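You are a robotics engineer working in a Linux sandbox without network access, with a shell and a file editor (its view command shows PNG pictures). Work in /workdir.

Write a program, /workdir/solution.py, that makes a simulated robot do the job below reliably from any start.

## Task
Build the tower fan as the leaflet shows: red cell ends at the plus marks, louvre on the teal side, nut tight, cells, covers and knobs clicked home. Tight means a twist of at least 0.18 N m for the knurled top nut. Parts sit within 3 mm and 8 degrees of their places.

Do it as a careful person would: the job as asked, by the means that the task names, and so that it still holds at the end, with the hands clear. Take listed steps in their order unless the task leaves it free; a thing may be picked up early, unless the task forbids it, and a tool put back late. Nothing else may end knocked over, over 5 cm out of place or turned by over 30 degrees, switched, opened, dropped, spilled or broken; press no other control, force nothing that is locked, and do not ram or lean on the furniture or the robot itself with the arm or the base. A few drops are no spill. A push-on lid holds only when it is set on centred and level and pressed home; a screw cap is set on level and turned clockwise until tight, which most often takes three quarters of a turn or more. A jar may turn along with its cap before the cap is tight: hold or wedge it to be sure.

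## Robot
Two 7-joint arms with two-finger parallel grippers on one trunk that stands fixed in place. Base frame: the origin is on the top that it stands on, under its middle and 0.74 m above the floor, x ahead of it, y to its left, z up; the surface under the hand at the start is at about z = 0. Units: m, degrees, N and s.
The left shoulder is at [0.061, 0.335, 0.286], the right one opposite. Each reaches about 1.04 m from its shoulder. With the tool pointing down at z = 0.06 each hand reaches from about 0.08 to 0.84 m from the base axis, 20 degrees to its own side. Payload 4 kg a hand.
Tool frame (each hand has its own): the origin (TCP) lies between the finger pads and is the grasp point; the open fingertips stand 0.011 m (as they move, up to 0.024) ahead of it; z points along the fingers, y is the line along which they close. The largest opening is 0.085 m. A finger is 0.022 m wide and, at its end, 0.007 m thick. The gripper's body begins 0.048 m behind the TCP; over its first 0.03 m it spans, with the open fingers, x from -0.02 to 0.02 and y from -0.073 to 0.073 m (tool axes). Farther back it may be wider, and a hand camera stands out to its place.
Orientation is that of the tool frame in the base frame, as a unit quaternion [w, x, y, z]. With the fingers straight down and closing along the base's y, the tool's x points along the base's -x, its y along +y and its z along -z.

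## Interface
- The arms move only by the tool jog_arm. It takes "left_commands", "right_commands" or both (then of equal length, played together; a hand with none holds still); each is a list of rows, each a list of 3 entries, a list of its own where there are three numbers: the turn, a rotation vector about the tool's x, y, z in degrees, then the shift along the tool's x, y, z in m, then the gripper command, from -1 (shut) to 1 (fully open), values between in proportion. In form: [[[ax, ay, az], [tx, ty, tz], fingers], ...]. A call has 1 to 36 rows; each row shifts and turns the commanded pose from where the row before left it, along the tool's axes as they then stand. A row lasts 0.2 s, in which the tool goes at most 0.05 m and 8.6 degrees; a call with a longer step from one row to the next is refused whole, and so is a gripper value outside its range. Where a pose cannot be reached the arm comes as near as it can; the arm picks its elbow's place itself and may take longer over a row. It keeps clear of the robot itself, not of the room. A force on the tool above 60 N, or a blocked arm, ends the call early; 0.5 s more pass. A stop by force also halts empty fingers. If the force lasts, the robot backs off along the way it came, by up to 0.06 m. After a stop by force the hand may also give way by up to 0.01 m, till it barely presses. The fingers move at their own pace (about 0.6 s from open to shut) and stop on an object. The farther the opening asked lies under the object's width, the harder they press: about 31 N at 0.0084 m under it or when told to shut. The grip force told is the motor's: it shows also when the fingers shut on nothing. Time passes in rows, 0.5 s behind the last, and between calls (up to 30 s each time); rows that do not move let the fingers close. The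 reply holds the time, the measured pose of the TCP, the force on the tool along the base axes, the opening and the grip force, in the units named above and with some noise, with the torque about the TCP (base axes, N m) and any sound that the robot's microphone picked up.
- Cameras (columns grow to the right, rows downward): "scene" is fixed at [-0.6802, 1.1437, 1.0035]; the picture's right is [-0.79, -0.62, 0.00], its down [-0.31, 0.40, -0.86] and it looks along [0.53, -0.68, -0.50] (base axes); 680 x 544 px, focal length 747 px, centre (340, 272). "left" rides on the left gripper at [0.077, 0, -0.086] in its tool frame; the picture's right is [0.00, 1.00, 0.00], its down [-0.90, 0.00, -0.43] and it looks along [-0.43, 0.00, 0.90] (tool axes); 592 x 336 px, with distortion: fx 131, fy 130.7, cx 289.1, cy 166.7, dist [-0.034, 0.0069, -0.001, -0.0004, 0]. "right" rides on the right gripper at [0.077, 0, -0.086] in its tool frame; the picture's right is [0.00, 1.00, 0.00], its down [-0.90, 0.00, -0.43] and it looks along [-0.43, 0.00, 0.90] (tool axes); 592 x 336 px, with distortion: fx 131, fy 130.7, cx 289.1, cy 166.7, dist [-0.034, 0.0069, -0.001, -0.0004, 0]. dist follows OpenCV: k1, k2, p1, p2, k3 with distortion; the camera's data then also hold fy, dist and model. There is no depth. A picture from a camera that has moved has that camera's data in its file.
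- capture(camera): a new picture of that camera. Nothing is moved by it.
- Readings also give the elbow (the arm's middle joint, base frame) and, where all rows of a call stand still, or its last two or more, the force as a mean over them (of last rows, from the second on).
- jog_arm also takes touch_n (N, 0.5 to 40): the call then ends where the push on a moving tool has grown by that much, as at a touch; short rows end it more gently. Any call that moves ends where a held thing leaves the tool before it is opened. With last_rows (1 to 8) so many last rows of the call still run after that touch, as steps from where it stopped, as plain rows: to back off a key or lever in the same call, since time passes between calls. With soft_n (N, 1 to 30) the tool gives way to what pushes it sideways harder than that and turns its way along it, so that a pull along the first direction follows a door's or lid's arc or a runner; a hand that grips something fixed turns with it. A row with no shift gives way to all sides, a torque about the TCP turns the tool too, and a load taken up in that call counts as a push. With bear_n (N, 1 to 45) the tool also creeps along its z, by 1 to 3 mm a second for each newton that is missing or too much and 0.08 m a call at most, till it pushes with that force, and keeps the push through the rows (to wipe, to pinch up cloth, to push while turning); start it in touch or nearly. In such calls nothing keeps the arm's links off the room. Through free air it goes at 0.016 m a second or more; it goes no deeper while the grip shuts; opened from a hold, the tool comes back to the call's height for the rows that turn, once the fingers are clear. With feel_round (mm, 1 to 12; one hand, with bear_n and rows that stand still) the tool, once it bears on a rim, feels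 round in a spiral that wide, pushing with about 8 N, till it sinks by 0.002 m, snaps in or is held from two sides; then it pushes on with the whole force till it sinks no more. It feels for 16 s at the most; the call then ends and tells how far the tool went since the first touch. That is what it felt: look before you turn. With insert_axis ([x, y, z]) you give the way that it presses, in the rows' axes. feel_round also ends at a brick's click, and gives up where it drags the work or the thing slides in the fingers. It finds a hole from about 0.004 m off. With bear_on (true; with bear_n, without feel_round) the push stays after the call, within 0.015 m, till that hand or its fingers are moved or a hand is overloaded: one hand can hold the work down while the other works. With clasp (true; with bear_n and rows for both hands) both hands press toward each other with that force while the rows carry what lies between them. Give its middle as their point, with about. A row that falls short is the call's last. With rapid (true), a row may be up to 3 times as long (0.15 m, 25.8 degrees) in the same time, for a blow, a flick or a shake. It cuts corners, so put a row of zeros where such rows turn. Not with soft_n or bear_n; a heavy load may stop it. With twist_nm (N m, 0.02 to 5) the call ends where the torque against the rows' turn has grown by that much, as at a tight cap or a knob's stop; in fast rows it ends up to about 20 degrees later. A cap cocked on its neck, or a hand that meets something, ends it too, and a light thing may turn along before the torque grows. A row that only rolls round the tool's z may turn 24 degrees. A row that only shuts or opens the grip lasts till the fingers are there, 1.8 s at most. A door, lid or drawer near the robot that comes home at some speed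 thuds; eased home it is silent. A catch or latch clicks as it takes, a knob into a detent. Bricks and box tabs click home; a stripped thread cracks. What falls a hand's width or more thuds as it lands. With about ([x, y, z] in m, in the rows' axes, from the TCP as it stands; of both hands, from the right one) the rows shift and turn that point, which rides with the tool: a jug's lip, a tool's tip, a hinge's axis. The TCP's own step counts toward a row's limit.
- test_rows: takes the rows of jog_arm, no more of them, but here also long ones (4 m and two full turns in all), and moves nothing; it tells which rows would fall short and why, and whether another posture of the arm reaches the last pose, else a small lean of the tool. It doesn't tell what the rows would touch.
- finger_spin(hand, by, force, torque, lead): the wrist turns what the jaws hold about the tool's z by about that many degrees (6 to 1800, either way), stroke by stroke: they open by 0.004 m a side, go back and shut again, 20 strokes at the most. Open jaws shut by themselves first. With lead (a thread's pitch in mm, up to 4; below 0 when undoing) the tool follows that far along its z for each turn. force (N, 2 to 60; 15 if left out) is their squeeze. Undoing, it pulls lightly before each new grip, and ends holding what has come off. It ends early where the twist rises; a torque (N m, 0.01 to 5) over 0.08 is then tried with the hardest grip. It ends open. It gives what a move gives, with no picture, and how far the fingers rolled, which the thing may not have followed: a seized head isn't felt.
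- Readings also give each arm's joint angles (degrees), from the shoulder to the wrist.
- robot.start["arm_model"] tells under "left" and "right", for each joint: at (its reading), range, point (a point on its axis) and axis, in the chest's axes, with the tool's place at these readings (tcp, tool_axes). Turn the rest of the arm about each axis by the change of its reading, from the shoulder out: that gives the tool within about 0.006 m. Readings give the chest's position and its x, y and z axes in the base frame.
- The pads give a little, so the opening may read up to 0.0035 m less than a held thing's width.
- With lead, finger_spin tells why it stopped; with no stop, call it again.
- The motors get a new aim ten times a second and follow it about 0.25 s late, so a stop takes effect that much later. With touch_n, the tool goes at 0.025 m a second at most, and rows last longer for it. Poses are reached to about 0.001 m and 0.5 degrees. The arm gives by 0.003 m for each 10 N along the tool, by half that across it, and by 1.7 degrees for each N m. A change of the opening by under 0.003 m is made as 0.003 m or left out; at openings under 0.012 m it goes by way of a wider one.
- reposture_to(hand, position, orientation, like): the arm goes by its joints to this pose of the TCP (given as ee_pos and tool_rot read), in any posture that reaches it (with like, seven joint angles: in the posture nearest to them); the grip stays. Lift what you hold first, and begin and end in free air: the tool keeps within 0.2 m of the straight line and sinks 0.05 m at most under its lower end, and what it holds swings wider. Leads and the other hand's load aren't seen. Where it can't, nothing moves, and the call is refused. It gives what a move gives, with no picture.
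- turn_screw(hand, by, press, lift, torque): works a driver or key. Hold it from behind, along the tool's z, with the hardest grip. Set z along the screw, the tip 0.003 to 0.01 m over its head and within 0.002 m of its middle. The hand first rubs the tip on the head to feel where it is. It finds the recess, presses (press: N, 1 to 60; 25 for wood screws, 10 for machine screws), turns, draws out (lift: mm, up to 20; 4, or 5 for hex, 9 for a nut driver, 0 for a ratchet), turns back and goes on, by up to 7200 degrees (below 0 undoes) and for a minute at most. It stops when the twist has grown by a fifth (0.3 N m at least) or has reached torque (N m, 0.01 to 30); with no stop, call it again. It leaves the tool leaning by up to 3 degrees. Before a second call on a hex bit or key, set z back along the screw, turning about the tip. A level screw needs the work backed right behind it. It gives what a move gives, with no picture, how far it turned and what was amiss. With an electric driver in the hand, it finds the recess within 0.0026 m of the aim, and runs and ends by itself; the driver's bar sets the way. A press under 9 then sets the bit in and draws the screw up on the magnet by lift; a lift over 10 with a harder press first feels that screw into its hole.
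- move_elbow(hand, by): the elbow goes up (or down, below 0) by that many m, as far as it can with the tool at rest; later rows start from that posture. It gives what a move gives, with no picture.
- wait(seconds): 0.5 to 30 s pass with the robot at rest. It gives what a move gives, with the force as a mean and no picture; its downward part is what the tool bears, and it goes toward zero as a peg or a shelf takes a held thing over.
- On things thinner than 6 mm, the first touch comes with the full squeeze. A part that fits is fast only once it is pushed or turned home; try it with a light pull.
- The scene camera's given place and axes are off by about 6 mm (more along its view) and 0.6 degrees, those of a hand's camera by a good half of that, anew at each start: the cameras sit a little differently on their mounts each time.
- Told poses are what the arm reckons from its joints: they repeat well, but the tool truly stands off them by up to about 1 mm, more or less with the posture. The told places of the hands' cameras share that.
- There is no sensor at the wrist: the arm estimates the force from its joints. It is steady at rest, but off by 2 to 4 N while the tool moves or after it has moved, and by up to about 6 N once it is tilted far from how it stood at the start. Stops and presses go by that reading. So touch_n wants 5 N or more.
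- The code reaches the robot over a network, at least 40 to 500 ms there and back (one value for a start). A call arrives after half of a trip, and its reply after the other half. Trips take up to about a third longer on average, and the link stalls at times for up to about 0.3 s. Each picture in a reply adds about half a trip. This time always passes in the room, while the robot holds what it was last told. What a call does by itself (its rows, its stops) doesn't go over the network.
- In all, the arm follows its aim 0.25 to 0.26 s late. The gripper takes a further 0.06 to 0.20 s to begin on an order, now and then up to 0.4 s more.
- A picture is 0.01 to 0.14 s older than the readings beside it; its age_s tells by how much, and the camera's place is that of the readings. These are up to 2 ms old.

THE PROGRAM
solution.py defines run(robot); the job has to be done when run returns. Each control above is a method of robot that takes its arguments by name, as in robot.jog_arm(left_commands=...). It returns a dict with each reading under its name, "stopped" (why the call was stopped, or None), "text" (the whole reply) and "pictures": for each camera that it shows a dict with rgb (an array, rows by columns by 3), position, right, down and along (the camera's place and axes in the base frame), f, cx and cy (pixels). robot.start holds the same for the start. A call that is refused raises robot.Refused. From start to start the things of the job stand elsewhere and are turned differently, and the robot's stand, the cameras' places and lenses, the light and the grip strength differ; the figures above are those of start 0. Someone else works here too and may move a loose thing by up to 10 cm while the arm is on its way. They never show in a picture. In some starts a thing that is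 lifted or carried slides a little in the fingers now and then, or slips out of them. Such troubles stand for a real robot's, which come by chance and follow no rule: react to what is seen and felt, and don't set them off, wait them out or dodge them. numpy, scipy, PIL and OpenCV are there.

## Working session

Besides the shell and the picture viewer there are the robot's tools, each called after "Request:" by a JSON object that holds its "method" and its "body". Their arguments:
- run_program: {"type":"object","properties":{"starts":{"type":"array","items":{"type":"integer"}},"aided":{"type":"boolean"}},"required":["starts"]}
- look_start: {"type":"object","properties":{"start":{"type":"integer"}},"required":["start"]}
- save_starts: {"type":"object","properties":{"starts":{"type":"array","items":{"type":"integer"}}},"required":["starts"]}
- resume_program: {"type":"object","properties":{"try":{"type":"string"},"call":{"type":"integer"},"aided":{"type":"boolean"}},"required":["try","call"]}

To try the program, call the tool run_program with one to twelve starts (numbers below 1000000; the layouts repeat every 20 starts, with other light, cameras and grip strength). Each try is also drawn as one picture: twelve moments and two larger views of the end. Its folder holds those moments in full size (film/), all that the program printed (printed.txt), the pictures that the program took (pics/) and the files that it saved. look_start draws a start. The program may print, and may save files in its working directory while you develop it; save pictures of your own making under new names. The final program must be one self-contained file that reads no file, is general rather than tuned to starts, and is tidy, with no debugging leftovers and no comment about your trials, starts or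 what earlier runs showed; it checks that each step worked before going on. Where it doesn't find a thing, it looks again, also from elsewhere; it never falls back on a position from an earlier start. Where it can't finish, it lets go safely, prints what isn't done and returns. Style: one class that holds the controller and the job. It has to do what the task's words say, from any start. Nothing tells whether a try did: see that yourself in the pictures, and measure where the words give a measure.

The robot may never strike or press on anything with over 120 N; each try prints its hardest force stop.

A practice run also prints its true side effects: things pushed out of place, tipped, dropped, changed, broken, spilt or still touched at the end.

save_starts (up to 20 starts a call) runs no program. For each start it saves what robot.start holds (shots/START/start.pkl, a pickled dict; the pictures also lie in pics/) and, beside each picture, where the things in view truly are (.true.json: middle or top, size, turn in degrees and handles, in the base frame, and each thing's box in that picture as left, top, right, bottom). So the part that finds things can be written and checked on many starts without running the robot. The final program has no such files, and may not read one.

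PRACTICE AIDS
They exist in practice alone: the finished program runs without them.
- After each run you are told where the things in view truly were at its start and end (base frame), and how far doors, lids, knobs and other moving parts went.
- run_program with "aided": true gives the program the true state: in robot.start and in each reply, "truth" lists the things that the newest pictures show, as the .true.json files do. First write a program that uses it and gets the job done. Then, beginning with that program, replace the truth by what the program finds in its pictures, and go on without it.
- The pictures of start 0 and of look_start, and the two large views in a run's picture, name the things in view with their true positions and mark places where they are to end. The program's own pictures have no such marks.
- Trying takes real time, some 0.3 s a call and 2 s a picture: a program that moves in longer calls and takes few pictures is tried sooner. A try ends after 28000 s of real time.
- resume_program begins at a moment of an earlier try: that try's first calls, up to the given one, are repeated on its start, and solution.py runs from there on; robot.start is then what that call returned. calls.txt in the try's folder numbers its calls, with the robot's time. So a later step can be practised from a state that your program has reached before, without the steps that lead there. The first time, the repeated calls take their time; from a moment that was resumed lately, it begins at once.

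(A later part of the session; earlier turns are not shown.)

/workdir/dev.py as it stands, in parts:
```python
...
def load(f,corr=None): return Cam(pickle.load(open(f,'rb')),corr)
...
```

View /workdir/v/a.png

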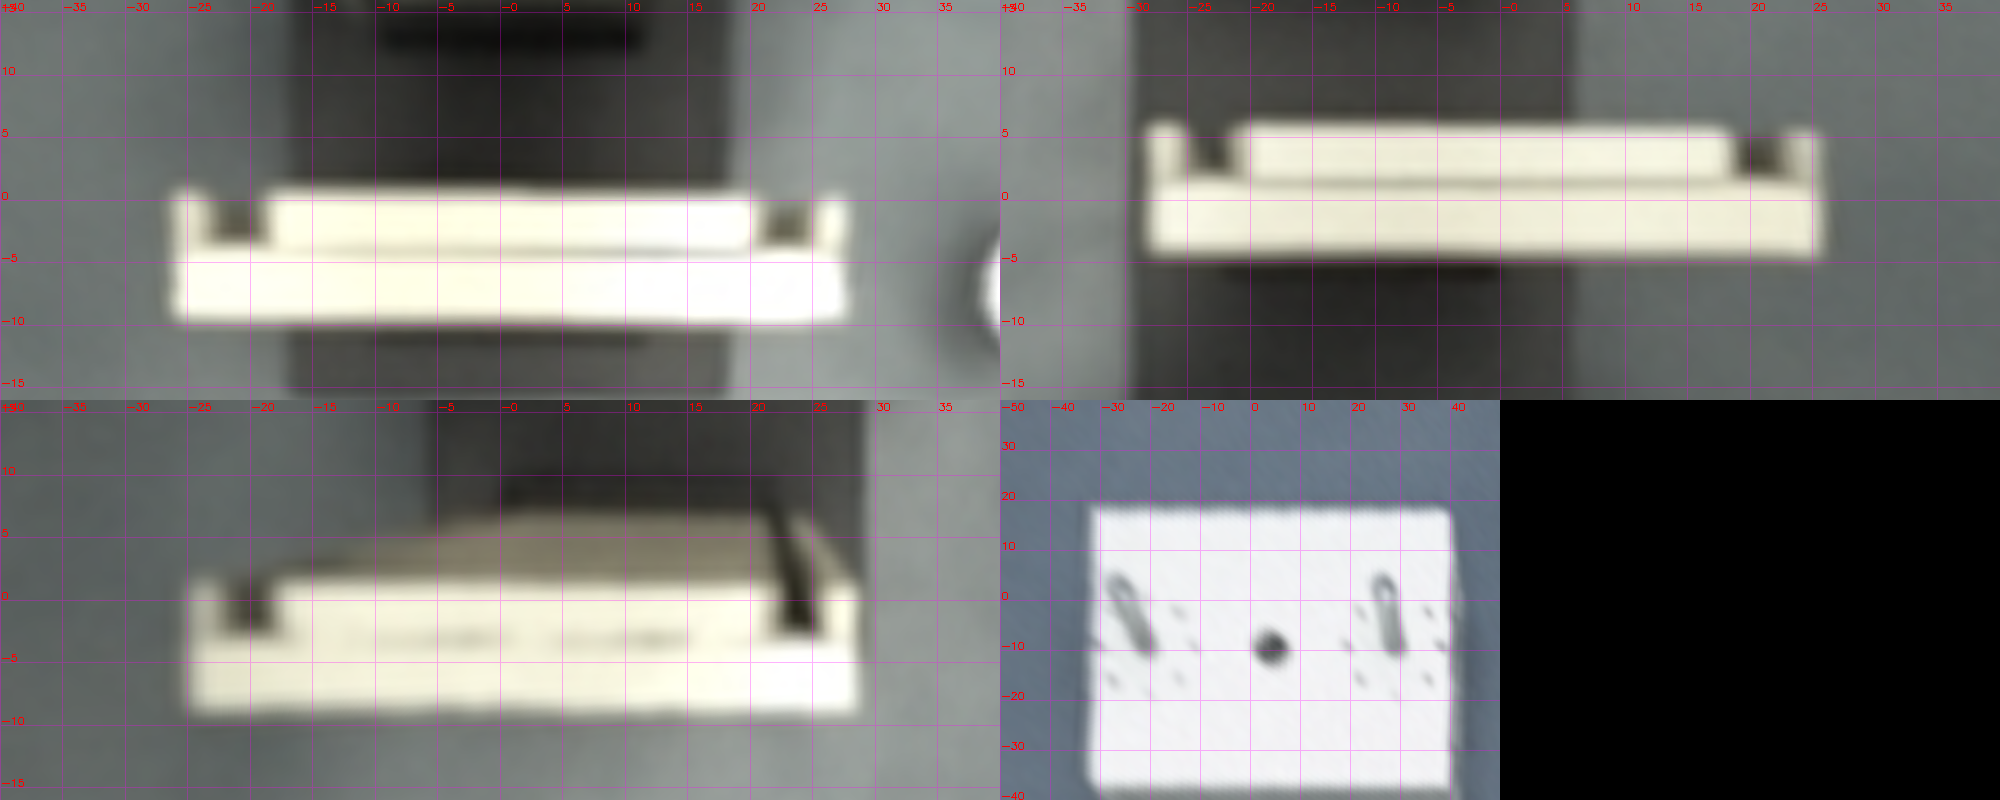

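```bash
cd /workdir && ls && cat src/a_geometry.py && cat dev.py
```

```text
cal15L.npy
dev.py
e1.py
lib0.py
mont.py
pics
runs
shots
solution.py
src
start0
t1.py
t2.py
t3.py
t4.py
t5.py
t6.py
t7.py
t8.py
t9.py
v
import itertools
from collections import namedtuple

import cv2
import numpy as np
from scipy.ndimage import gaussian_filter1d, maximum_filter
from scipy.spatial.transform import Rotation

MM = 0.001
HANDS = ("left", "right")
EX, EY, EZ = np.eye(3)


# ---------------------------------------------------------------- poses

def spin(axis, degrees):
    """Rotation matrix about an axis."""
    return Rotation.from_rotvec(np.radians(degrees) * np.asarray(axis, float)).as_matrix()


def frame(position=(0, 0, 0), rotation=None):
    """4 x 4 pose."""
    pose = np.eye(4)
    pose[:3, 3] = position
    if rotation is not None:
        pose[:3, :3] = rotation
    return pose


def standing(x, y, z=0.0, yaw=0.0):
    """Pose of an upright thing."""
    return frame((x, y, z), spin(EZ, yaw))


def inverse(pose):
    return frame(-pose[:3, :3].T @ pose[:3, 3], pose[:3, :3].T)


def apply(pose, points):
    return np.asarray(points, float) @ pose[:3, :3].T + pose[:3, 3]


def shifted(pose, offset):
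    """The pose moved along the base frame's axes."""
    return frame(pose[:3, 3] + offset, pose[:3, :3])


def raised(pose, height):
    return shifted(pose, EZ * height)


def twisted(pose, twist):
    """The pose after a small shift and turn (6 numbers, m and rad) in its own axes."""
    return pose @ frame(twist[:3], Rotation.from_rotvec(twist[3:]).as_matrix())


def rotation_vector(rotation):
    return Rotation.from_matrix(rotation).as_rotvec()


def gap(a, b):
    """Distance (m) and angle (degrees) between two poses."""
    return (float(np.linalg.norm(a[:3, 3] - b[:3, 3])),
            float(np.degrees(np.linalg.norm(rotation_vector(a[:3, :3].T @ b[:3, :3])))))


def blend(a, b, share):
    turn = Rotation.from_rotvec(share * rotation_vector(a[:3, :3].T @ b[:3, :3])).as_matrix()
    return frame(a[:3, 3] + share * (b[:3, 3] - a[:3, 3]), a[:3, :3] @ turn)


def yaw_of(pose):
    return float(np.degrees(np.arctan2(pose[1, 0], pose[0, 0])))


def tilt_of(pose):
    return float(np.degrees(np.arccos(np.clip(pose[2, 2], -1, 1))))


def pointing_down(yaw, pitch=0.0, roll=0.0):
    """Tool rotation with the camera's side toward `yaw`; a positive pitch lifts the camera's side."""
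    return spin(EZ, yaw) @ np.diag([1.0, -1.0, -1.0]) @ spin(EX, roll) @ spin(EY, pitch)


def unit(vector):
    return vector / (np.linalg.norm(vector, axis=-1, keepdims=True) + 1e-12)


# ---------------------------------------------------------------- arm kinematics

Arm = namedtuple("Arm", "points axes tool_axes low high")


def turns(axes, angles):
    """Rotation matrices for a batch of angles (rad) about one axis, or about one axis each."""
    return Rotation.from_rotvec(np.asarray(axes) * angles[:, None]).as_matrix()


def arm_from_model(model, chest):
    """The told arm, turned back to where all joints read zero."""
    points = np.array(model["point"] + [model["tcp"]], float) + chest
    axes = unit(np.array(model["axis"], float))
    tool = np.array(model["tool_axes"], float).T
    for j, angle in enumerate(model["at"]):
        back = spin(axes[j], -angle)
        points[j + 1:] = (points[j + 1:] - points[j]) @ back.T + points[j]
        axes[j + 1:] = axes[j + 1:] @ back.T
        tool = back @ tool
    limits = np.radians(model["range"])
    return Arm(points, axes, Rotation.from_matrix(tool).as_matrix(), limits[:, 0], limits[:, 1])


def forward(arm, joints):
    """Joint points (the TCP last), joint axes and tool rotation for a batch of postures."""
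    count = len(joints)
    points, axes = np.empty((count, 8, 3)), np.empty((count, 7, 3))
    rotation = np.tile(np.eye(3), (count, 1, 1))
    points[:, 0] = arm.points[0]
    for j in range(7):
        axes[:, j] = rotation @ arm.axes[j]
        rotation = rotation @ turns(arm.axes[j], joints[:, j])
        points[:, j + 1] = points[:, j] + rotation @ (arm.points[j + 1] - arm.points[j])
    return points, axes, rotation @ arm.tool_axes


def tool_pose(arm, joints):
    points, _, rotation = forward(arm, joints[None])
    return frame(points[0, 7], rotation[0])


def follow(arm, joints, poses, rounds=5):
    """Postures next to `joints` that reach `poses`, and which of them truly do."""
    joints = joints.copy()
    for _ in range(rounds + 1):
        points, axes, rotation = forward(arm, joints)
        error = np.hstack([poses[:, :3, 3] - points[:, 7],
                           0.3 * rotation_vector(poses[:, :3, :3] @ rotation.transpose(0, 2, 1))])
        jacobian = np.concatenate([np.cross(axes, points[:, 7:] - points[:, :7]), 0.3 * axes], 2)
        normal = jacobian.transpose(0, 2, 1) @ jacobian + 1e-5 * np.eye(6)
        step = (jacobian @ np.linalg.solve(normal, error[..., None]))[..., 0]
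        joints += step * np.minimum(1, 0.4 / (np.abs(step).max(1, keepdims=True) + 1e-9))
    return joints, np.linalg.norm(error, axis=1) < 0.5 * MM


def postures(arm, poses, swivels):
    """Postures for each pose, by elbow swivel and wrist side: the poses' indices and the joints."""
    index, swivel, flip = (a.ravel() for a in np.meshgrid(
        np.arange(len(poses)), np.radians(swivels), (1, -1), indexing="ij"))
    goal = poses[index]
    upper, fore, hand = np.diff(arm.points[[1, 3, 5, 7], 2])
    reach = goal[:, :3, 3] - hand * goal[:, :3, 2] - (*arm.points[0, :2], arm.points[1, 2])
    length = np.linalg.norm(reach, axis=1).clip(0.2, upper + fore - 1e-4)[:, None]
    toward = unit(reach)
    up = unit(EZ - toward * toward[:, 2:])
    along = (upper ** 2 - fore ** 2 + length ** 2) / (2 * length)
    elbow = toward * along + np.sqrt(upper ** 2 - along ** 2) * (
        np.cos(swivel)[:, None] * up + np.sin(swivel)[:, None] * np.cross(toward, up))
    q = np.zeros((len(goal), 7))
    ahead = np.where((elbow[:, :2] * toward[:, :2]).sum(1) < -0.02, -1, 1)
    q[:, 0] = np.arctan2(ahead * elbow[:, 1], ahead * elbow[:, 0])
    q[:, 1] = ahead * np.arccos(unit(elbow)[:, 2])
    rotation = turns(EZ, q[:, 0]) @ turns(EY, q[:, 1])
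    lower = (unit(toward * length - elbow)[:, None] @ rotation)[:, 0]
    q[:, 2], q[:, 3] = np.arctan2(lower[:, 1], lower[:, 0]), np.arccos(lower[:, 2].clip(-1, 1))
    rotation = rotation @ turns(EZ, q[:, 2]) @ turns(EY, q[:, 3])
    wrist = rotation.transpose(0, 2, 1) @ goal[:, :3, :3] @ arm.tool_axes.T
    q[:, 4] = np.arctan2(flip * wrist[:, 1, 2], flip * wrist[:, 0, 2])
    q[:, 5] = flip * np.arccos(wrist[:, 2, 2].clip(-1, 1))
    q[:, 6] = np.arctan2(flip * wrist[:, 2, 1], -flip * wrist[:, 2, 0])
    q[:, ::2] *= np.sign(arm.axes[::2, 2])
    near = (limit_margin(arm, q) > -0.05) & (np.linalg.norm(reach, axis=1) < upper + fore)
    if not near.any():
        return index[near], q[near]
    q, reached = follow(arm, q[near], goal[near], 4)
    return index[near][reached], q[reached]


def limit_margin(arm, joints):
    return np.minimum(joints - arm.low, arm.high - joints).min(-1)

import numpy as np, pickle, cv2, json, glob
from scipy.spatial.transform import Rotation as Rot
from scipy.optimize import least_squares
from PIL import Image
def quatR(q): return Rot.from_quat([q[1],q[2],q[3],q[0]]).as_matrix()
class Cam:
    def __init__(s,d,corr=None):
        s.d=d; s.rgb=d['rgb']; R=np.array([d['right'],d['down'],d['along']]).T
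        u,_,v=np.linalg.svd(R); s.R0=u@v; s.p0=np.array(d['position'],float)
        s.f=np.array([d['f'],d.get('fy',d['f'])]); s.c=np.array([d['cx'],d['cy']]); s.k=np.array(d.get('dist',np.zeros(5)),float)
        s.set(corr)
    def set(s,corr):
        s.R,s.p=s.R0,s.p0; s.ff=s.f; s.cc=s.c
        if corr is not None:
            s.p=s.p0+s.R0@corr[:3]; s.R=s.R0@Rot.from_rotvec(corr[3:6]).as_matrix()
            if len(corr)>6: s.ff=s.f*(1+corr[6]); s.cc=s.c+corr[7:9]
        return s
    def proj(s,P):
        q=(np.asarray(P,float)-s.p)@s.R; x=q[...,0]/q[...,2]; y=q[...,1]/q[...,2]
        k1,k2,p1,p2,k3=s.k; r=x*x+y*y; g=1+r*(k1+r*(k2+r*k3))
        return np.stack([x*g+2*p1*x*y+p2*(r+2*x*x),y*g+p1*(r+2*y*y)+2*p2*x*y],-1)*s.ff+s.cc
    def ray(s,uv):
        t=(np.asarray(uv,float)-s.cc)/s.ff; x,y=t[...,0].copy(),t[...,1].copy(); k1,k2,p1,p2,k3=s.k
        for _ in range(15):
            r=x*x+y*y; g=1+r*(k1+r*(k2+r*k3))
            x,y=(t[...,0]-2*p1*x*y-p2*(r+2*x*x))/g,(t[...,1]-p1*(r+2*y*y)-2*p2*x*y)/g
        return np.stack([x,y,np.ones_like(x)],-1)@s.R.T
    def onz(s,uv,z):
        d=s.ray(uv); return s.p+d*((z-s.p[2])/d[...,2])[...,None]
def load(f,corr=None): return Cam(pickle.load(open(f,'rb')),corr)
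def tri(cams,uvs):
    A=np.zeros((3,3));b=np.zeros(3)
    for c,uv in zip(cams,uvs):
        d=c.ray(uv); d/=np.linalg.norm(d); M=np.eye(3)-np.outer(d,d); A+=M; b+=M@c.p
    return np.linalg.solve(A,b)
def Rz(d): return Rot.from_euler('z',d,degrees=True).as_matrix()
def plane(cam,o,ex,ey,xr,yr,res,grid=0.01):
    xs=np.arange(xr[0],xr[1],res)+res/2; ys=np.arange(yr[1],yr[0],-res)-res/2
    P=np.array(o)+xs[None,:,None]*np.array(ex)+ys[:,None,None]*np.array(ey)
    uv=cam.proj(P).astype(np.float32)
    im=cv2.remap(cam.rgb,uv[...,0],uv[...,1],cv2.INTER_CUBIC)
    if grid:
        o2=im.copy()
        for x in np.arange(np.ceil(xr[0]/grid)*grid,xr[1],grid):
            i=int(round((x-xr[0])/res)); cv2.line(o2,(i,0),(i,len(ys)),(255,0,255),1); cv2.putText(im,f'{x*1000:.0f}',(i+1,10),0,0.35,(255,0,0)); cv2.putText(o2,f'{x*1000:.0f}',(i+1,10),0,0.35,(255,0,0))
        for y in np.arange(np.ceil(yr[0]/grid)*grid,yr[1],grid):
            i=int(round((yr[1]-y)/res)); cv2.line(o2,(0,i),(len(xs),i),(255,0,255),1); cv2.putText(im,f'{y*1000:.0f}',(1,i-1),0,0.35,(255,0,0)); cv2.putText(o2,f'{y*1000:.0f}',(1,i-1),0,0.35,(255,0,0))
        im=cv2.addWeighted(im,0.7,o2,0.3,0)
    return im
def tile(ims,cols,out):
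    h=max(i.shape[0] for i in ims);w=max(i.shape[1] for i in ims)
    W=np.zeros((h*((len(ims)+cols-1)//cols),w*cols,3),np.uint8)
    for i,im in enumerate(ims): W[h*(i//cols):h*(i//cols)+im.shape[0],w*(i%cols):w*(i%cols)+im.shape[1]]=im
    Image.fromarray(W).save(out)
```

```bash
cd /workdir && cat lib0.py && cat solution.py | tail -60 && ls runs shots/0 shots/0/pics && cat shots/0/pics/*scene.true.json | head -c 3000
```

```text
import numpy as np, time, pickle
from scipy.spatial.transform import Rotation as Rot
def quatR(q): return Rot.from_quat([q[1],q[2],q[3],q[0]]).as_matrix()
def down(yaw, pitch=0):
    # tool x points along yaw (deg) in base; z down
    c,s=np.cos(np.radians(yaw)),np.sin(np.radians(yaw))
    R=np.array([[c,s,0],[s,-c,0],[0,0,-1.]])
    return R@Rot.from_euler('y',pitch,degrees=True).as_matrix()
class B:
    def __init__(s,robot):
        s.r=robot; s.last=robot.start; s.g={'left':1.,'right':1.}; s.n=0
    def pose(s,h): return np.array(s.last[h+'_ee_pos']),quatR(s.last[h+'_tool_rot'])
    def rows(s,h,p,R,g=None,step=0.04,astep=7.5):
        p0,R0=s.pose(h)
        if g is not None: s.g[h]=g
        rv=Rot.from_matrix(R0.T@R).as_rotvec()
        n=int(max(1,np.ceil(np.linalg.norm(p-p0)/step),np.ceil(np.degrees(np.linalg.norm(rv))/astep)))
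        rows=[];Rc=R0
        for i in range(n):
            rows.append([list(np.degrees(rv)/n),list(Rc.T@(p-p0)/n),s.g[h]])
            Rc=Rc@Rot.from_rotvec(rv/n).as_matrix()
        return rows
    def go(s,h,p,R=None,g=None,step=0.04,**kw):
        p=np.array(p,float)
        if R is None: R=s.pose(h)[1]
        rows=s.rows(h,p,R,g,step)
        for i in range(0,len(rows),36):
            s.last=s.r.jog_arm(**{h+'_commands':rows[i:i+36]},**kw)
        p1,R1=s.pose(h)
        print('go',h,p.round(4),'err',((p1-p)*1000).round(1),np.degrees(Rot.from_matrix(R1.T@R).as_rotvec()).round(1),s.last['stopped'],s.last[h+'_joint angles'],list(s.last.get('pictures',{})))
        return s.last
    def cap(s,c,name=None):
        r=s.r.capture(camera=c)
        d=dict(r['pictures'][c]); d['truth']=r.get('truth'); d['read']={k:v for k,v in s.last.items() if k not in('pictures','truth','arm_model')}
        pickle.dump(d,open(f'cap_{name or s.n}.pkl','wb')); s.n+=1
        return r
    goal = poses[index]
    upper, fore, hand = np.diff(arm.points[[1, 3, 5, 7], 2])
    reach = goal[:, :3, 3] - hand * goal[:, :3, 2] - (*arm.points[0, :2], arm.points[1, 2])
    length = np.linalg.norm(reach, axis=1).clip(0.2, upper + fore - 1e-4)[:, None]
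    toward = unit(reach)
    up = unit(EZ - toward * toward[:, 2:])
    along = (upper ** 2 - fore ** 2 + length ** 2) / (2 * length)
    elbow = toward * along + np.sqrt(upper ** 2 - along ** 2) * (
        np.cos(swivel)[:, None] * up + np.sin(swivel)[:, None] * np.cross(toward, up))
    q = np.zeros((len(goal), 7))
    ahead = np.where((elbow[:, :2] * toward[:, :2]).sum(1) < -0.02, -1, 1)
    q[:, 0] = np.arctan2(ahead * elbow[:, 1], ahead * elbow[:, 0])
    q[:, 1] = ahead * np.arccos(unit(elbow)[:, 2])
    rotation = turns(EZ, q[:, 0]) @ turns(EY, q[:, 1])
    lower = (unit(toward * length - elbow)[:, None] @ rotation)[:, 0]
    q[:, 2], q[:, 3] = np.arctan2(lower[:, 1], lower[:, 0]), np.arccos(lower[:, 2].clip(-1, 1))
    rotation = rotation @ turns(EZ, q[:, 2]) @ turns(EY, q[:, 3])
    wrist = rotation.transpose(0, 2, 1) @ goal[:, :3, :3] @ arm.tool_axes.T
    q[:, 4] = np.arctan2(flip * wrist[:, 1, 2], flip * wrist[:, 0, 2])
    q[:, 5] = flip * np.arccos(wrist[:, 2, 2].clip(-1, 1))
    q[:, 6] = np.arctan2(flip * wrist[:, 2, 1], -flip * wrist[:, 2, 0])
    q[:, ::2] *= np.sign(arm.axes[::2, 2])
    near = (limit_margin(arm, q) > -0.05) & (np.linalg.norm(reach, axis=1) < upper + fore)
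    if not near.any():
        return index[near], q[near]
    q, reached = follow(arm, q[near], goal[near], 4)
    return index[near][reached], q[reached]


def limit_margin(arm, joints):
    return np.minimum(joints - arm.low, arm.high - joints).min(-1)

def P(r,h):
    q=r[h+'_tool_rot']; return frame(r[h+'_ee_pos'],Rotation.from_quat([*q[1:],q[0]]).as_matrix())
def err(r,h,T):
    M=P(r,h); return ((M[:3,3]-T[:3,3])*1000).round(1).tolist(),np.degrees(rotation_vector(M[:3,:3]@T[:3,:3].T)).round(2).tolist(),r['clock'],r[h+'_contact_force']
def run(robot):
    st=robot.start; h='left'
    arm=arm_from_model(st['arm_model'][h],np.array(st['chest position']))
    def rep(T,sw,fl=1):
        i,q=postures(arm,T[None],[sw]); q=q[q[:,5]*fl>0][0]
        x,y,z,w=Rotation.from_matrix(T[:3,:3]).as_quat()
        try:
            r=robot.reposture_to(hand=h,position=T[:3,3].tolist(),orientation=[w,x,y,z],like=np.degrees(q).tolist())
        except robot.Refused as e: print('refused',e); return
        print('rep',np.degrees(q).round(1).tolist(),r[h+'_joint angles'],err(r,h,T)); return r
    T=frame((0.35,0.2,0.3),pointing_down(90)); r=rep(T,0); print(r['text'])
    for k in range(2): print(err(robot.wait(seconds=0.5),h,T))
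    for d in ([0,0,.04],[0.02,0,0],[0.0005,0,0],[0.0005,0,0],[-0.0005,0,0],[-0.0005,0,0],[0,0.001,0],[0,-0.001,0],[0,0.0003,0],[0,0,0.0005],[0,0,0.003],[0,0,-.04]):
        T=T@frame(d); r=robot.jog_arm(left_commands=[[[0,0,0],d,1]]); print(d,err(r,h,T),r[h+'_joint angles'])
        r=robot.wait(seconds=0.5); print('   ',err(r,h,T))
    for d in ([0,0,.04],[0,0,-.04],[0.04,0,0],[0,0.04,0]):
        T=T@frame(np.array(d)*3); r=robot.jog_arm(left_commands=[[[0,0,0],d,1]]*3+[[[0,0,0],[0,0,0],1]]*2); print(d,err(r,h,T),r[h+'_joint angles'])
        r=robot.wait(seconds=1); print('   ',err(r,h,T))
    for p,yaw,sw,fl in (((0.35,0.2,0.3),-100,20,1),((0.35,0.2,0.3),-100,-30,1),((0.3,0.0,0.3),100,0,1),((0.3,0.0,0.3),100,0,-1),((0.3,0.5,0.3),0,0,1),((-0.1,0.6,0.3),0,0,1),((0.35,0.1,0.3),0,0,1)):
        T=frame(p,pointing_down(yaw)); 
        try: rep(T,sw,fl)
        except IndexError: print('none')
        print('   ',err(robot.wait(seconds=0.5),h,T))
    print(robot.test_rows(left_commands=[[[0,0,0],[0,0.05,0],1],[[0,0,0],[-0.3,0,0],1],[[0,0,0],[-0.05,0.1,0],1]]))
runs:
002_start15
003_start15
004_start10
005_start15
006_start3

shots/0:
pics
start.pkl

shots/0/pics:
000_left.json
000_left.png
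000_left.true.json
000_right.json
000_right.png
000_right.true.json
000_scene.json
000_scene.png
000_scene.true.json
{"time_s": 0.0, "things": [{"name": "tower base", "centre": [0.22, -0.071, 0.076], "size": [0.108, 0.132, 0.152], "yaw": -6.0, "tilt": 0, "foot_top_z": [0.0, 0.152], "box": [330, 253, 394, 326]}, {"name": "ring motor", "centre": [0.385, 0.344, 0.009], "size": [0.04, 0.04, 0.018], "yaw": -140.0, "tilt": 0, "foot_top_z": [0.0, 0.018], "box": [176, 355, 196, 372]}, {"name": "top plate", "centre": [0.217, -0.279, 0.011], "size": [0.075, 0.058, 0.022], "yaw": 166.0, "tilt": 0, "foot_top_z": [0.0, 0.022], "box": [392, 260, 428, 283]}, {"name": "impeller drum", "centre": [0.277, 0.064, 0.016], "size": [0.039, 0.039, 0.032], "yaw": -124.0, "tilt": 0, "foot_top_z": [0.0, 0.032]}, {"name": "impeller drum", "centre": [0.063, 0.144, 0.016], "size": [0.039, 0.039, 0.032], "yaw": -135.0, "tilt": 0, "foot_top_z": [0.0, 0.032], "box": [351, 360, 369, 383]}, {"name": "impeller drum", "centre": [-0.006, 0.133, 0.016], "size": [0.039, 0.039, 0.032], "yaw": 167.0, "tilt": 0, "foot_top_z": [0.0, 0.032], "box": [380, 369, 400, 393]}, {"name": "grooved side", "centre": [0.37, -0.239, 0.065], "size": [0.01, 0.054, 0.118], "yaw": 73.0, "tilt": 0, "foot_top_z": [0.006, 0.124], "box": [347, 217, 362, 264]}, {"name": "grooved side", "centre": [0.356, -0.287, 0.065], "size": [0.01, 0.054, 0.118], "yaw": -107.0, "tilt": 0, "foot_top_z": [0.006, 0.124], "box": [362, 212, 377, 259]}, {"name": "slatted louvre", "centre": [0.312, -0.359, 0.065], "size": [0.055, 0.003, 0.117], "yaw": -107.0, "tilt": 3, "foot_top_z": [0.006, 0.123], "box": [390, 208, 406, 252]}, {"name": "intake mesh", "centre": [0.358, -0.373, 0.065], "size": [0.055, 0.003, 0.117], "yaw": -107.0, "tilt": 3, "foot_top_z": [0.006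, 0.123], "box": [379, 201, 395, 245]}, {"name": "knurled top nut", "centre": [-0.033, -0.267, 0.01], "size": [0.025, 0.025, 0.02], "yaw": 121.0, "tilt": 0, "foot_top_z": [0.0, 0.02], "box": [488, 298, 500, 309]}, {"name": "tower cell", "centre": [0.175, 0.058, 0.009], "size": [0.065, 0.018, 0.018], "yaw": 162.0, "tilt": 0, "foot_top_z": [0.0, 0.018], "box": [332, 326, 354, 347]}, {"name": "cell cover", "centre": [0.146, 0.205, 0.011], "size": [0.075, 0.029, 0.022], "yaw": -108.0, "tilt": 0, "foot_top_z": [0.0, 0.022], "box": [326, 363, 330, 375]}, {"name": "fluted knob", "centre": [-0.048, -0.35, 0.007], "size": [0.016, 0.016, 0.014], "yaw": 39.0, "tilt": 0, "foot_top_z": [0.0, 0.014], "box": [512, 289, 519, 296]}, {"name": "tower cell", "centre": [0.279, 0.228, 0.009], "size": [0.065, 0.018, 0.018], "yaw": -133.0, "tilt": 0, "foot_top_z": [0.0, 0.018], "box": [243, 350, 273, 361]}, {"name": "cell cover", "centre": [0.195, 0.339, 0.011], "size": [0.075, 0.029, 0.022], "yaw": -65.0, "tilt": 0, "foot_top_z": [0.0, 0.022], "box": [237, 380, 263, 414]}]}
```

View /workdir/start0/pics/000_scene.png

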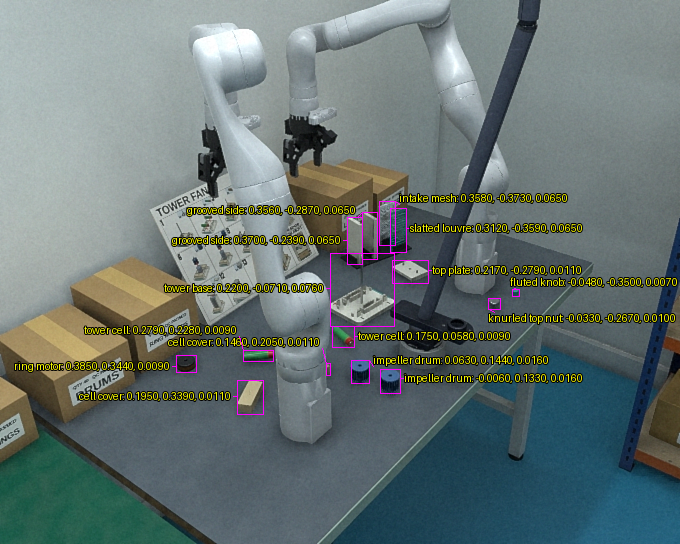

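View /workdir/shots/0/pics/000_right.png

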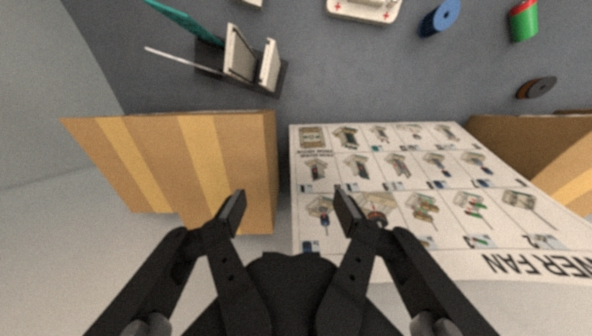

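```bash
cd /workdir && cat > lay.py <<'E'
import json,glob,numpy as np
L={}
for s in range(20):
    seen=[]
    for c in ('scene','left','right'):
        for t in json.load(open(f'shots/{s}/pics/000_{c}.true.json'))['things']:
            if not any(u['name']==t['name'] and np.allclose(u['centre'],t['centre'],atol=2e-3) for u in seen): seen.append(t)
    L[s]=seen
if __name__=='__main__':
    ab={'tower base':'B','ring motor':'M','top plate':'P','impeller drum':'D','grooved side':'S','slatted louvre':'L','intake mesh':'I','knurled top nut':'N','tower cell':'C','cell cover':'V','fluted knob':'K'}
    for s in L:
        print(s,len(L[s]),' '.join(f"{ab[t['name']]}({t['centre'][0]*100:.0f},{t['centre'][1]*100:.0f}"+(f",{t['yaw']:.0f})" if ab[t['name']] in 'BS' else ')') for t in sorted(L[s],key=lambda t:ab[t['name']]) if ab[t['name']] not in 'LI'))
E
python lay.py; ls v | head -80
```

```text
0 16 B(22,-7,-6) C(18,6) C(28,23) D(28,6) D(6,14) D(-1,13) K(-5,-35) M(38,34) N(-3,-27) P(22,-28) S(37,-24,73) S(36,-29,-107) V(15,20) V(20,34)
1 16 B(7,-17,-153) C(14,3) C(33,10) D(24,-17) D(8,-3) D(35,23) K(18,-51) M(32,-15) N(22,-27) P(32,-53) S(33,-27,77) S(32,-32,-103) V(14,16) V(24,30)
2 16 B(28,-20,-179) C(15,-1) C(25,4) D(42,-12) D(34,15) D(40,0) K(20,-61) K(-0,-58) M(35,8) P(29,-34) S(27,-44,104) S(29,-49,-76) V(6,11) V(18,16)
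3 16 B(33,-25,179) C(27,-7) C(22,3) D(21,-22) D(26,8) D(13,-8) K(21,-58) K(32,-69) M(35,-4) P(18,-32) S(31,-37,108) S(33,-42,-72) V(10,13) V(35,17)
4 16 B(22,-18,169) C(4,11) C(24,-1) D(34,21) D(22,32) D(42,38) K(18,-45) M(37,-19) N(12,-38) P(7,-57) S(35,-33,119) S(37,-37,-61) V(28,11) V(20,19)
5 16 B(16,1,119) C(9,16) C(29,13) D(39,13) D(37,-18) D(34,29) K(14,-46) M(28,-5) N(25,-37) P(16,-16) S(34,-27,86) S(34,-32,-94) V(23,16) V(22,28)
6 16 B(26,-15,-140) C(15,3) C(39,-3) D(5,-10) D(32,-33) D(26,6) K(18,-45) M(11,-25) N(26,-47) P(42,-32) S(35,-45,110) S(37,-50,-70) V(10,18) V(34,13)
a.png
b.png
c.pngTraceback (most recent call last):
  File "/workdir/lay.py", line 12, in <module>
    print(s,len(L[s]),' '.join(f"{ab[t['name']]}({t['centre'][0]*100:.0f},{t['centre'][1]*100:.0f}"+(f",{t['yaw']:.0f})" if ab[t['name']] in 'BS' else ')') for t in sorted(L[s],key=lambda t:ab[t['name']]) if ab[t['name']] not in 'LI'))
                                                                                                                                                                     ~~~~~~^^^^^^^^^^^^^^^^^^^^^^^^^^^^^^^^^
  File "/workdir/lay.py", line 12, in <lambda>
    print(s,len(L[s]),' '.join(f"{ab[t['name']]}({t['centre'][0]*100:.0f},{t['centre'][1]*100:.0f}"+(f",{t['yaw']:.0f})" if ab[t['name']] in 'BS' else ')') for t in sorted(L[s],key=lambda t:ab[t['name']]) if ab[t['name']] not in 'LI'))
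                                                                                                                                                                                              ~~^^^^^^^^^^^
KeyError: 'carton of louvres'
```

```bash
cd /workdir && sed -i "s/key=lambda t:ab\[t\['name'\]\]) if ab\[t\['name'\]\] not in 'LI'/key=lambda t:ab.get(t['name'],'L')) if ab.get(t['name'],'L') not in 'LI'/" lay.py && python lay.py | tail -13; python - <<'E'
from lay import L
for s in L:
    for t in L[s]:
        if 'carton' in t['name'] or 'leaflet' in t['name'] or 'rack' in t['name']: print(s,t)
E
```

```text
7 16 B(16,-18,18) C(16,-4) C(24,-6) D(43,-6) D(30,-14) D(27,24) K(26,-70) M(10,1) P(23,-49) S(36,-29,93) S(37,-34,-87) V(19,15) V(33,11)
8 16 B(39,-26,-162) C(25,-14) C(31,-11) D(16,-5) D(37,10) D(11,10) K(25,-60) M(38,-7) N(17,-50) P(12,-18) S(34,-40,84) S(34,-45,-96) V(12,18) V(40,23)
9 16 B(20,-21,67) C(24,-4) D(25,9) D(36,27) K(26,-57) K(29,-66) M(41,-16) N(21,-53) P(22,-41) S(40,-34,63) S(38,-38,-117) V(14,6) V(27,18)
10 16 B(20,2,-28) C(-0,18) C(25,18) D(38,8) D(6,22) K(16,-34) K(17,-44) M(11,-22) N(5,-24) P(21,-21) S(30,-31,117) S(33,-35,-63) V(15,23) V(20,41)
11 16 B(22,-21,-9) C(16,-7) C(31,0) D(33,-19) D(11,5) D(36,27) K(9,-53) M(8,20) N(21,-42) P(6,-21) S(32,-38,81) S(31,-43,-99) V(19,30) V(18,18)
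12 16 B(25,4,118) C(18,16) C(30,24) D(18,31) D(33,51) D(3,17) K(10,-27) M(14,23) N(21,-24) P(14,-19) S(31,-14,92) S(32,-19,-88) V(15,43) V(34,34)
13 16 B(25,-21,101) C(9,-6) C(31,-9) D(40,-21) D(39,-13) D(31,2) M(18,-33) N(19,-51) P(39,-29) S(33,-40,91) S(33,-45,-89) V(19,4) V(34,14)
14 16 B(21,-21,175) C(-4,9) C(21,-6) D(9,4) D(10,13) D(34,9) K(-10,-45) M(2,23) N(-5,-32) P(21,-56) S(20,-33,75) S(19,-38,-105) V(20,2) V(18,20)
15 16 B(20,-3,-96) C(33,11) C(31,18) D(7,14) D(42,9) D(34,34) K(26,-39) K(17,-35) M(26,42) N(23,-21) S(31,-17,120) S(34,-22,-60) V(22,20) V(20,33)
16 16 B(19,-8,86) C(20,13) C(32,-2) D(19,6) D(37,7) D(8,15) K(14,-33) M(34,16) N(-3,-33) P(35,-21) S(38,-34,68) S(36,-38,-112) V(20,21) V(37,29)
17 16 B(38,-20,-17) C(20,-22) C(21,0) D(22,17) D(35,2) D(13,-2) K(8,-45) M(26,-9) N(13,-47) P(38,-52) S(28,-43,85) S(27,-48,-95) V(12,13) V(28,9)
18 16 B(20,-13,73) C(17,17) C(30,10) D(43,14) D(25,26) D(39,4) K(15,-33) M(35,39) N(29,-31) P(37,-15) S(42,-30,87) S(42,-35,-93) V(14,27) V(35,20)
19 16 B(25,-16,-1) C(11,-0) C(31,3) D(35,17) D(42,14) D(38,25) K(32,-50) M(38,-5) P(23,-31) S(38,-35,102) S(40,-40,-78) V(15,14) V(23,16)
7 {'name': 'carton of louvres', 'centre': [0.593, -0.525, 0.085], 'size': [0.17, 0.22, 0.17], 'yaw': -89.0, 'tilt': 0, 'foot_top_z': [0.0, 0.17], 'box': [265, 54, 376, 183]}
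9 {'name': 'carton of louvres', 'centre': [0.593, -0.525, 0.085], 'size': [0.17, 0.22, 0.17], 'yaw': -89.0, 'tilt': 0, 'foot_top_z': [0.0, 0.17], 'box': [525, 207, 680, 407]}
13 {'name': 'carton of louvres', 'centre': [0.593, -0.525, 0.085], 'size': [0.17, 0.22, 0.17], 'yaw': -89.0, 'tilt': 0, 'foot_top_z': [0.0, 0.17], 'box': [321, 73, 423, 205]}
19 {'name': 'carton of louvres', 'centre': [0.593, -0.425, 0.085], 'size': [0.17, 0.22, 0.17], 'yaw': -89.0, 'tilt': 0, 'foot_top_z': [0.0, 0.17], 'box': [353, 86, 472, 219]}
```

```bash
cd /workdir && python - <<'E'
import pickle,numpy as np
s=pickle.load(open('shots/0/start.pkl','rb'))
print(s.keys()); print(s['arm_model']['left']); print({k:(v if k!='rgb' else v.shape) for k,v in s['pictures']['left'].items()})
for i in range(20):
    s=pickle.load(open(f'shots/{i}/start.pkl','rb')); print(i,s['left_ee_pos'],s['right_ee_pos'],s['chest position'],s['arm_model']['left']['point'][0],s['arm_model']['right']['point'][0])
E
cat runs/006_start3/calls.txt | tail -22
```

```text
dict_keys(['stopped', 'text', 'clock', 'left_ee_pos', 'left_tool_rot', 'left_contact_force', 'left_torque', 'left_gripper_width', 'left_grasp_force', 'left_joint angles', 'left_elbow', 'right_ee_pos', 'right_tool_rot', 'right_contact_force', 'right_torque', 'right_gripper_width', 'right_grasp_force', 'right_joint angles', 'right_elbow', 'chest position', 'chest axes', 'pictures', 'arm_model'])
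{'at': [10.47, 20.16, -27.04, 79.72, 9.1, 82.27, 142.68], 'range': [[-175.0, 175.0], [-126.0, 126.0], [-175.0, 175.0], [2.0, 145.0], [-175.0, 175.0], [-117.0, 117.0], [-175.0, 175.0]], 'point': [[0.06, 0.33, -0.1283], [0.061, 0.3353, 0.0], [0.1334, 0.3284, 0.1975], [0.201, 0.3101, 0.396], [0.3616, 0.1798, 0.369], [0.445, 0.1161, 0.3547], [0.4449, 0.116, 0.1873]], 'axis': [[0.0, 0.0, -1.0], [0.1817, 0.9833, 0.0], [0.3389, -0.0626, 0.9387], [0.5816, 0.7983, -0.1567], [0.7882, -0.6006, -0.1345], [0.6061, 0.7954, 0.0], [0.0, 0.0001, -1.0]], 'slides': [False, False, False, False, False, False, False], 'tcp': [0.4449, 0.116, 0.0452], 'tool_axes': [[-1.0, -0.0002, 0.0], [-0.0002, 1.0, 0.0001], [0.0, 0.0001, -1.0]]}
{'position': array([0.3683, 0.1171, 0.4174]), 'right': array([4.e-04, 1.e+00, 7.e-04]), 'down': array([ 9.031e-01, -7.000e-04,  4.295e-01]), 'along': array([ 4.295e-01,  5.000e-04, -9.031e-01]), 'f': 131.0, 'cx': 289.1, 'cy': 166.7, 'fy': 130.7, 'dist': array([-0.034 ,  0.0069, -0.001 , -0.0004,  0.    ]), 'model': 'radial', 'age_s': 0.121, 'rgb': (336, 592, 3)}
0 [0.4448, 0.1159, 0.331] [0.5014, -0.2078, 0.2509] [-0.0001, -0.0001, 0.2857] [0.06, 0.33, -0.1283] [0.06, -0.33, -0.1283]
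1 [0.3719, -0.0587, 0.2525] [0.4111, -0.4734, 0.3128] [-0.0, -0.0001, 0.2857] [0.06, 0.33, -0.1283] [0.06, -0.33, -0.1283]
2 [0.5402, -0.0633, 0.3243] [0.4139, -0.5641, 0.2717] [0.0002, 0.0001, 0.2858] [0.06, 0.33, -0.1283] [0.06, -0.33, -0.1283]
3 [0.5428, -0.0258, 0.3089] [0.4309, -0.4551, 0.2756] [0.0, -0.0, 0.2858] [0.06, 0.33, -0.1283] [0.06, -0.33, -0.1283]
4 [0.5409, 0.0511, 0.3258] [0.4126, -0.3541, 0.3271] [-0.0001, -0.0001, 0.2857] [0.06, 0.33, -0.1283] [0.06, -0.33, -0.1283]
5 [0.4948, 0.2244, 0.2556] [0.4297, -0.1631, 0.3177] [-0.0, 0.0001, 0.2857] [0.06, 0.33, -0.1283] [0.06, -0.33, -0.1283]
6 [0.3756, -0.0151, 0.2487] [0.4004, -0.579, 0.3501] [0.0, 0.0002, 0.2858] [0.06, 0.33, -0.1283] [0.06, -0.33, -0.1283]
7 [0.5411, -0.0491, 0.3278] [0.4763, -0.4853, 0.2828] [-0.0001, 0.0001, 0.286] [0.06, 0.33, -0.1283] [0.06, -0.33, -0.1283]
8 [0.3748, -0.0394, 0.2632] [0.4624, -0.5936, 0.2438] [-0.0003, -0.0002, 0.2857] [0.06, 0.33, -0.1283] [0.06, -0.33, -0.1283]
9 [0.3764, -0.013, 0.2505] [0.4243, -0.5757, 0.2954] [-0.0001, -0.0, 0.2858] [0.06, 0.33, -0.1283] [0.06, -0.33, -0.1283]
10 [0.4875, 0.2406, 0.2484] [0.442, -0.128, 0.2534] [0.0001, -0.0, 0.2858] [0.06, 0.33, -0.1283] [0.06, -0.33, -0.1283]
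11 [0.3758, -0.017, 0.2488] [0.4069, -0.6332, 0.2758] [0.0001, -0.0001, 0.2857] [0.06, 0.33, -0.1283] [0.06, -0.33, -0.1283]
12 [0.4666, 0.5539, 0.3062] [0.3764, 0.0146, 0.2421] [-0.0002, 0.0001, 0.2858] [0.06, 0.33, -0.1283] [0.06, -0.33, -0.1283]
13 [0.5432, -0.0193, 0.3148] [0.4296, -0.6176, 0.3024] [-0.0, 0.0, 0.2858] [0.06, 0.33, -0.1283] [0.06, -0.33, -0.1283]
14 [0.3711, -0.0595, 0.3342] [0.4168, -0.5962, 0.2606] [0.0003, -0.0, 0.2857] [0.06, 0.33, -0.1283] [0.06, -0.33, -0.1283]
15 [0.4095, 0.2089, 0.2967] [0.4354, -0.1464, 0.3416] [0.0001, -0.0002, 0.2859] [0.06, 0.33, -0.1283] [0.06, -0.33, -0.1283]
16 [0.4438, 0.1166, 0.3261] [0.5127, -0.3877, 0.2927] [-0.0001, -0.0001, 0.2859] [0.06, 0.33, -0.1283] [0.06, -0.33, -0.1283]
17 [0.5416, -0.0359, 0.3181] [0.2168, -0.7779, 0.2695] [-0.0001, -0.0001, 0.2859] [0.06, 0.33, -0.1283] [0.06, -0.33, -0.1283]
18 [0.4426, 0.1255, 0.254] [0.4735, -0.3495, 0.2756] [0.0, 0.0, 0.2858] [0.06, 0.33, -0.1283] [0.06, -0.33, -0.1283]
19 [0.4568, 0.0533, 0.2755] [0.5013, -0.3663, 0.3211] [-0.0, 0.0001, 0.2858] [0.06, 0.33, -0.1283] [0.06, -0.33, -0.1283]
27 41.3 s wait
28 43.0 s jog_arm
29 44.7 s wait
30 46.4 s jog_arm
31 48.1 s wait
32 49.8 s jog_arm
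33 51.5 s wait
34 53.2 s jog_arm
35 54.9 s wait
36 64.4 s reposture_to
37 65.7 s wait
38 74.4 s reposture_to
39 75.6 s wait
40 86.7 s reposture_to
41 87.9 s wait
42 89.1 s wait
43 90.3 s wait
44 105.0 s reposture_to
45 106.2 s wait
46 115.5 s reposture_to
47 116.7 s wait
48 116.9 s test_rows
```

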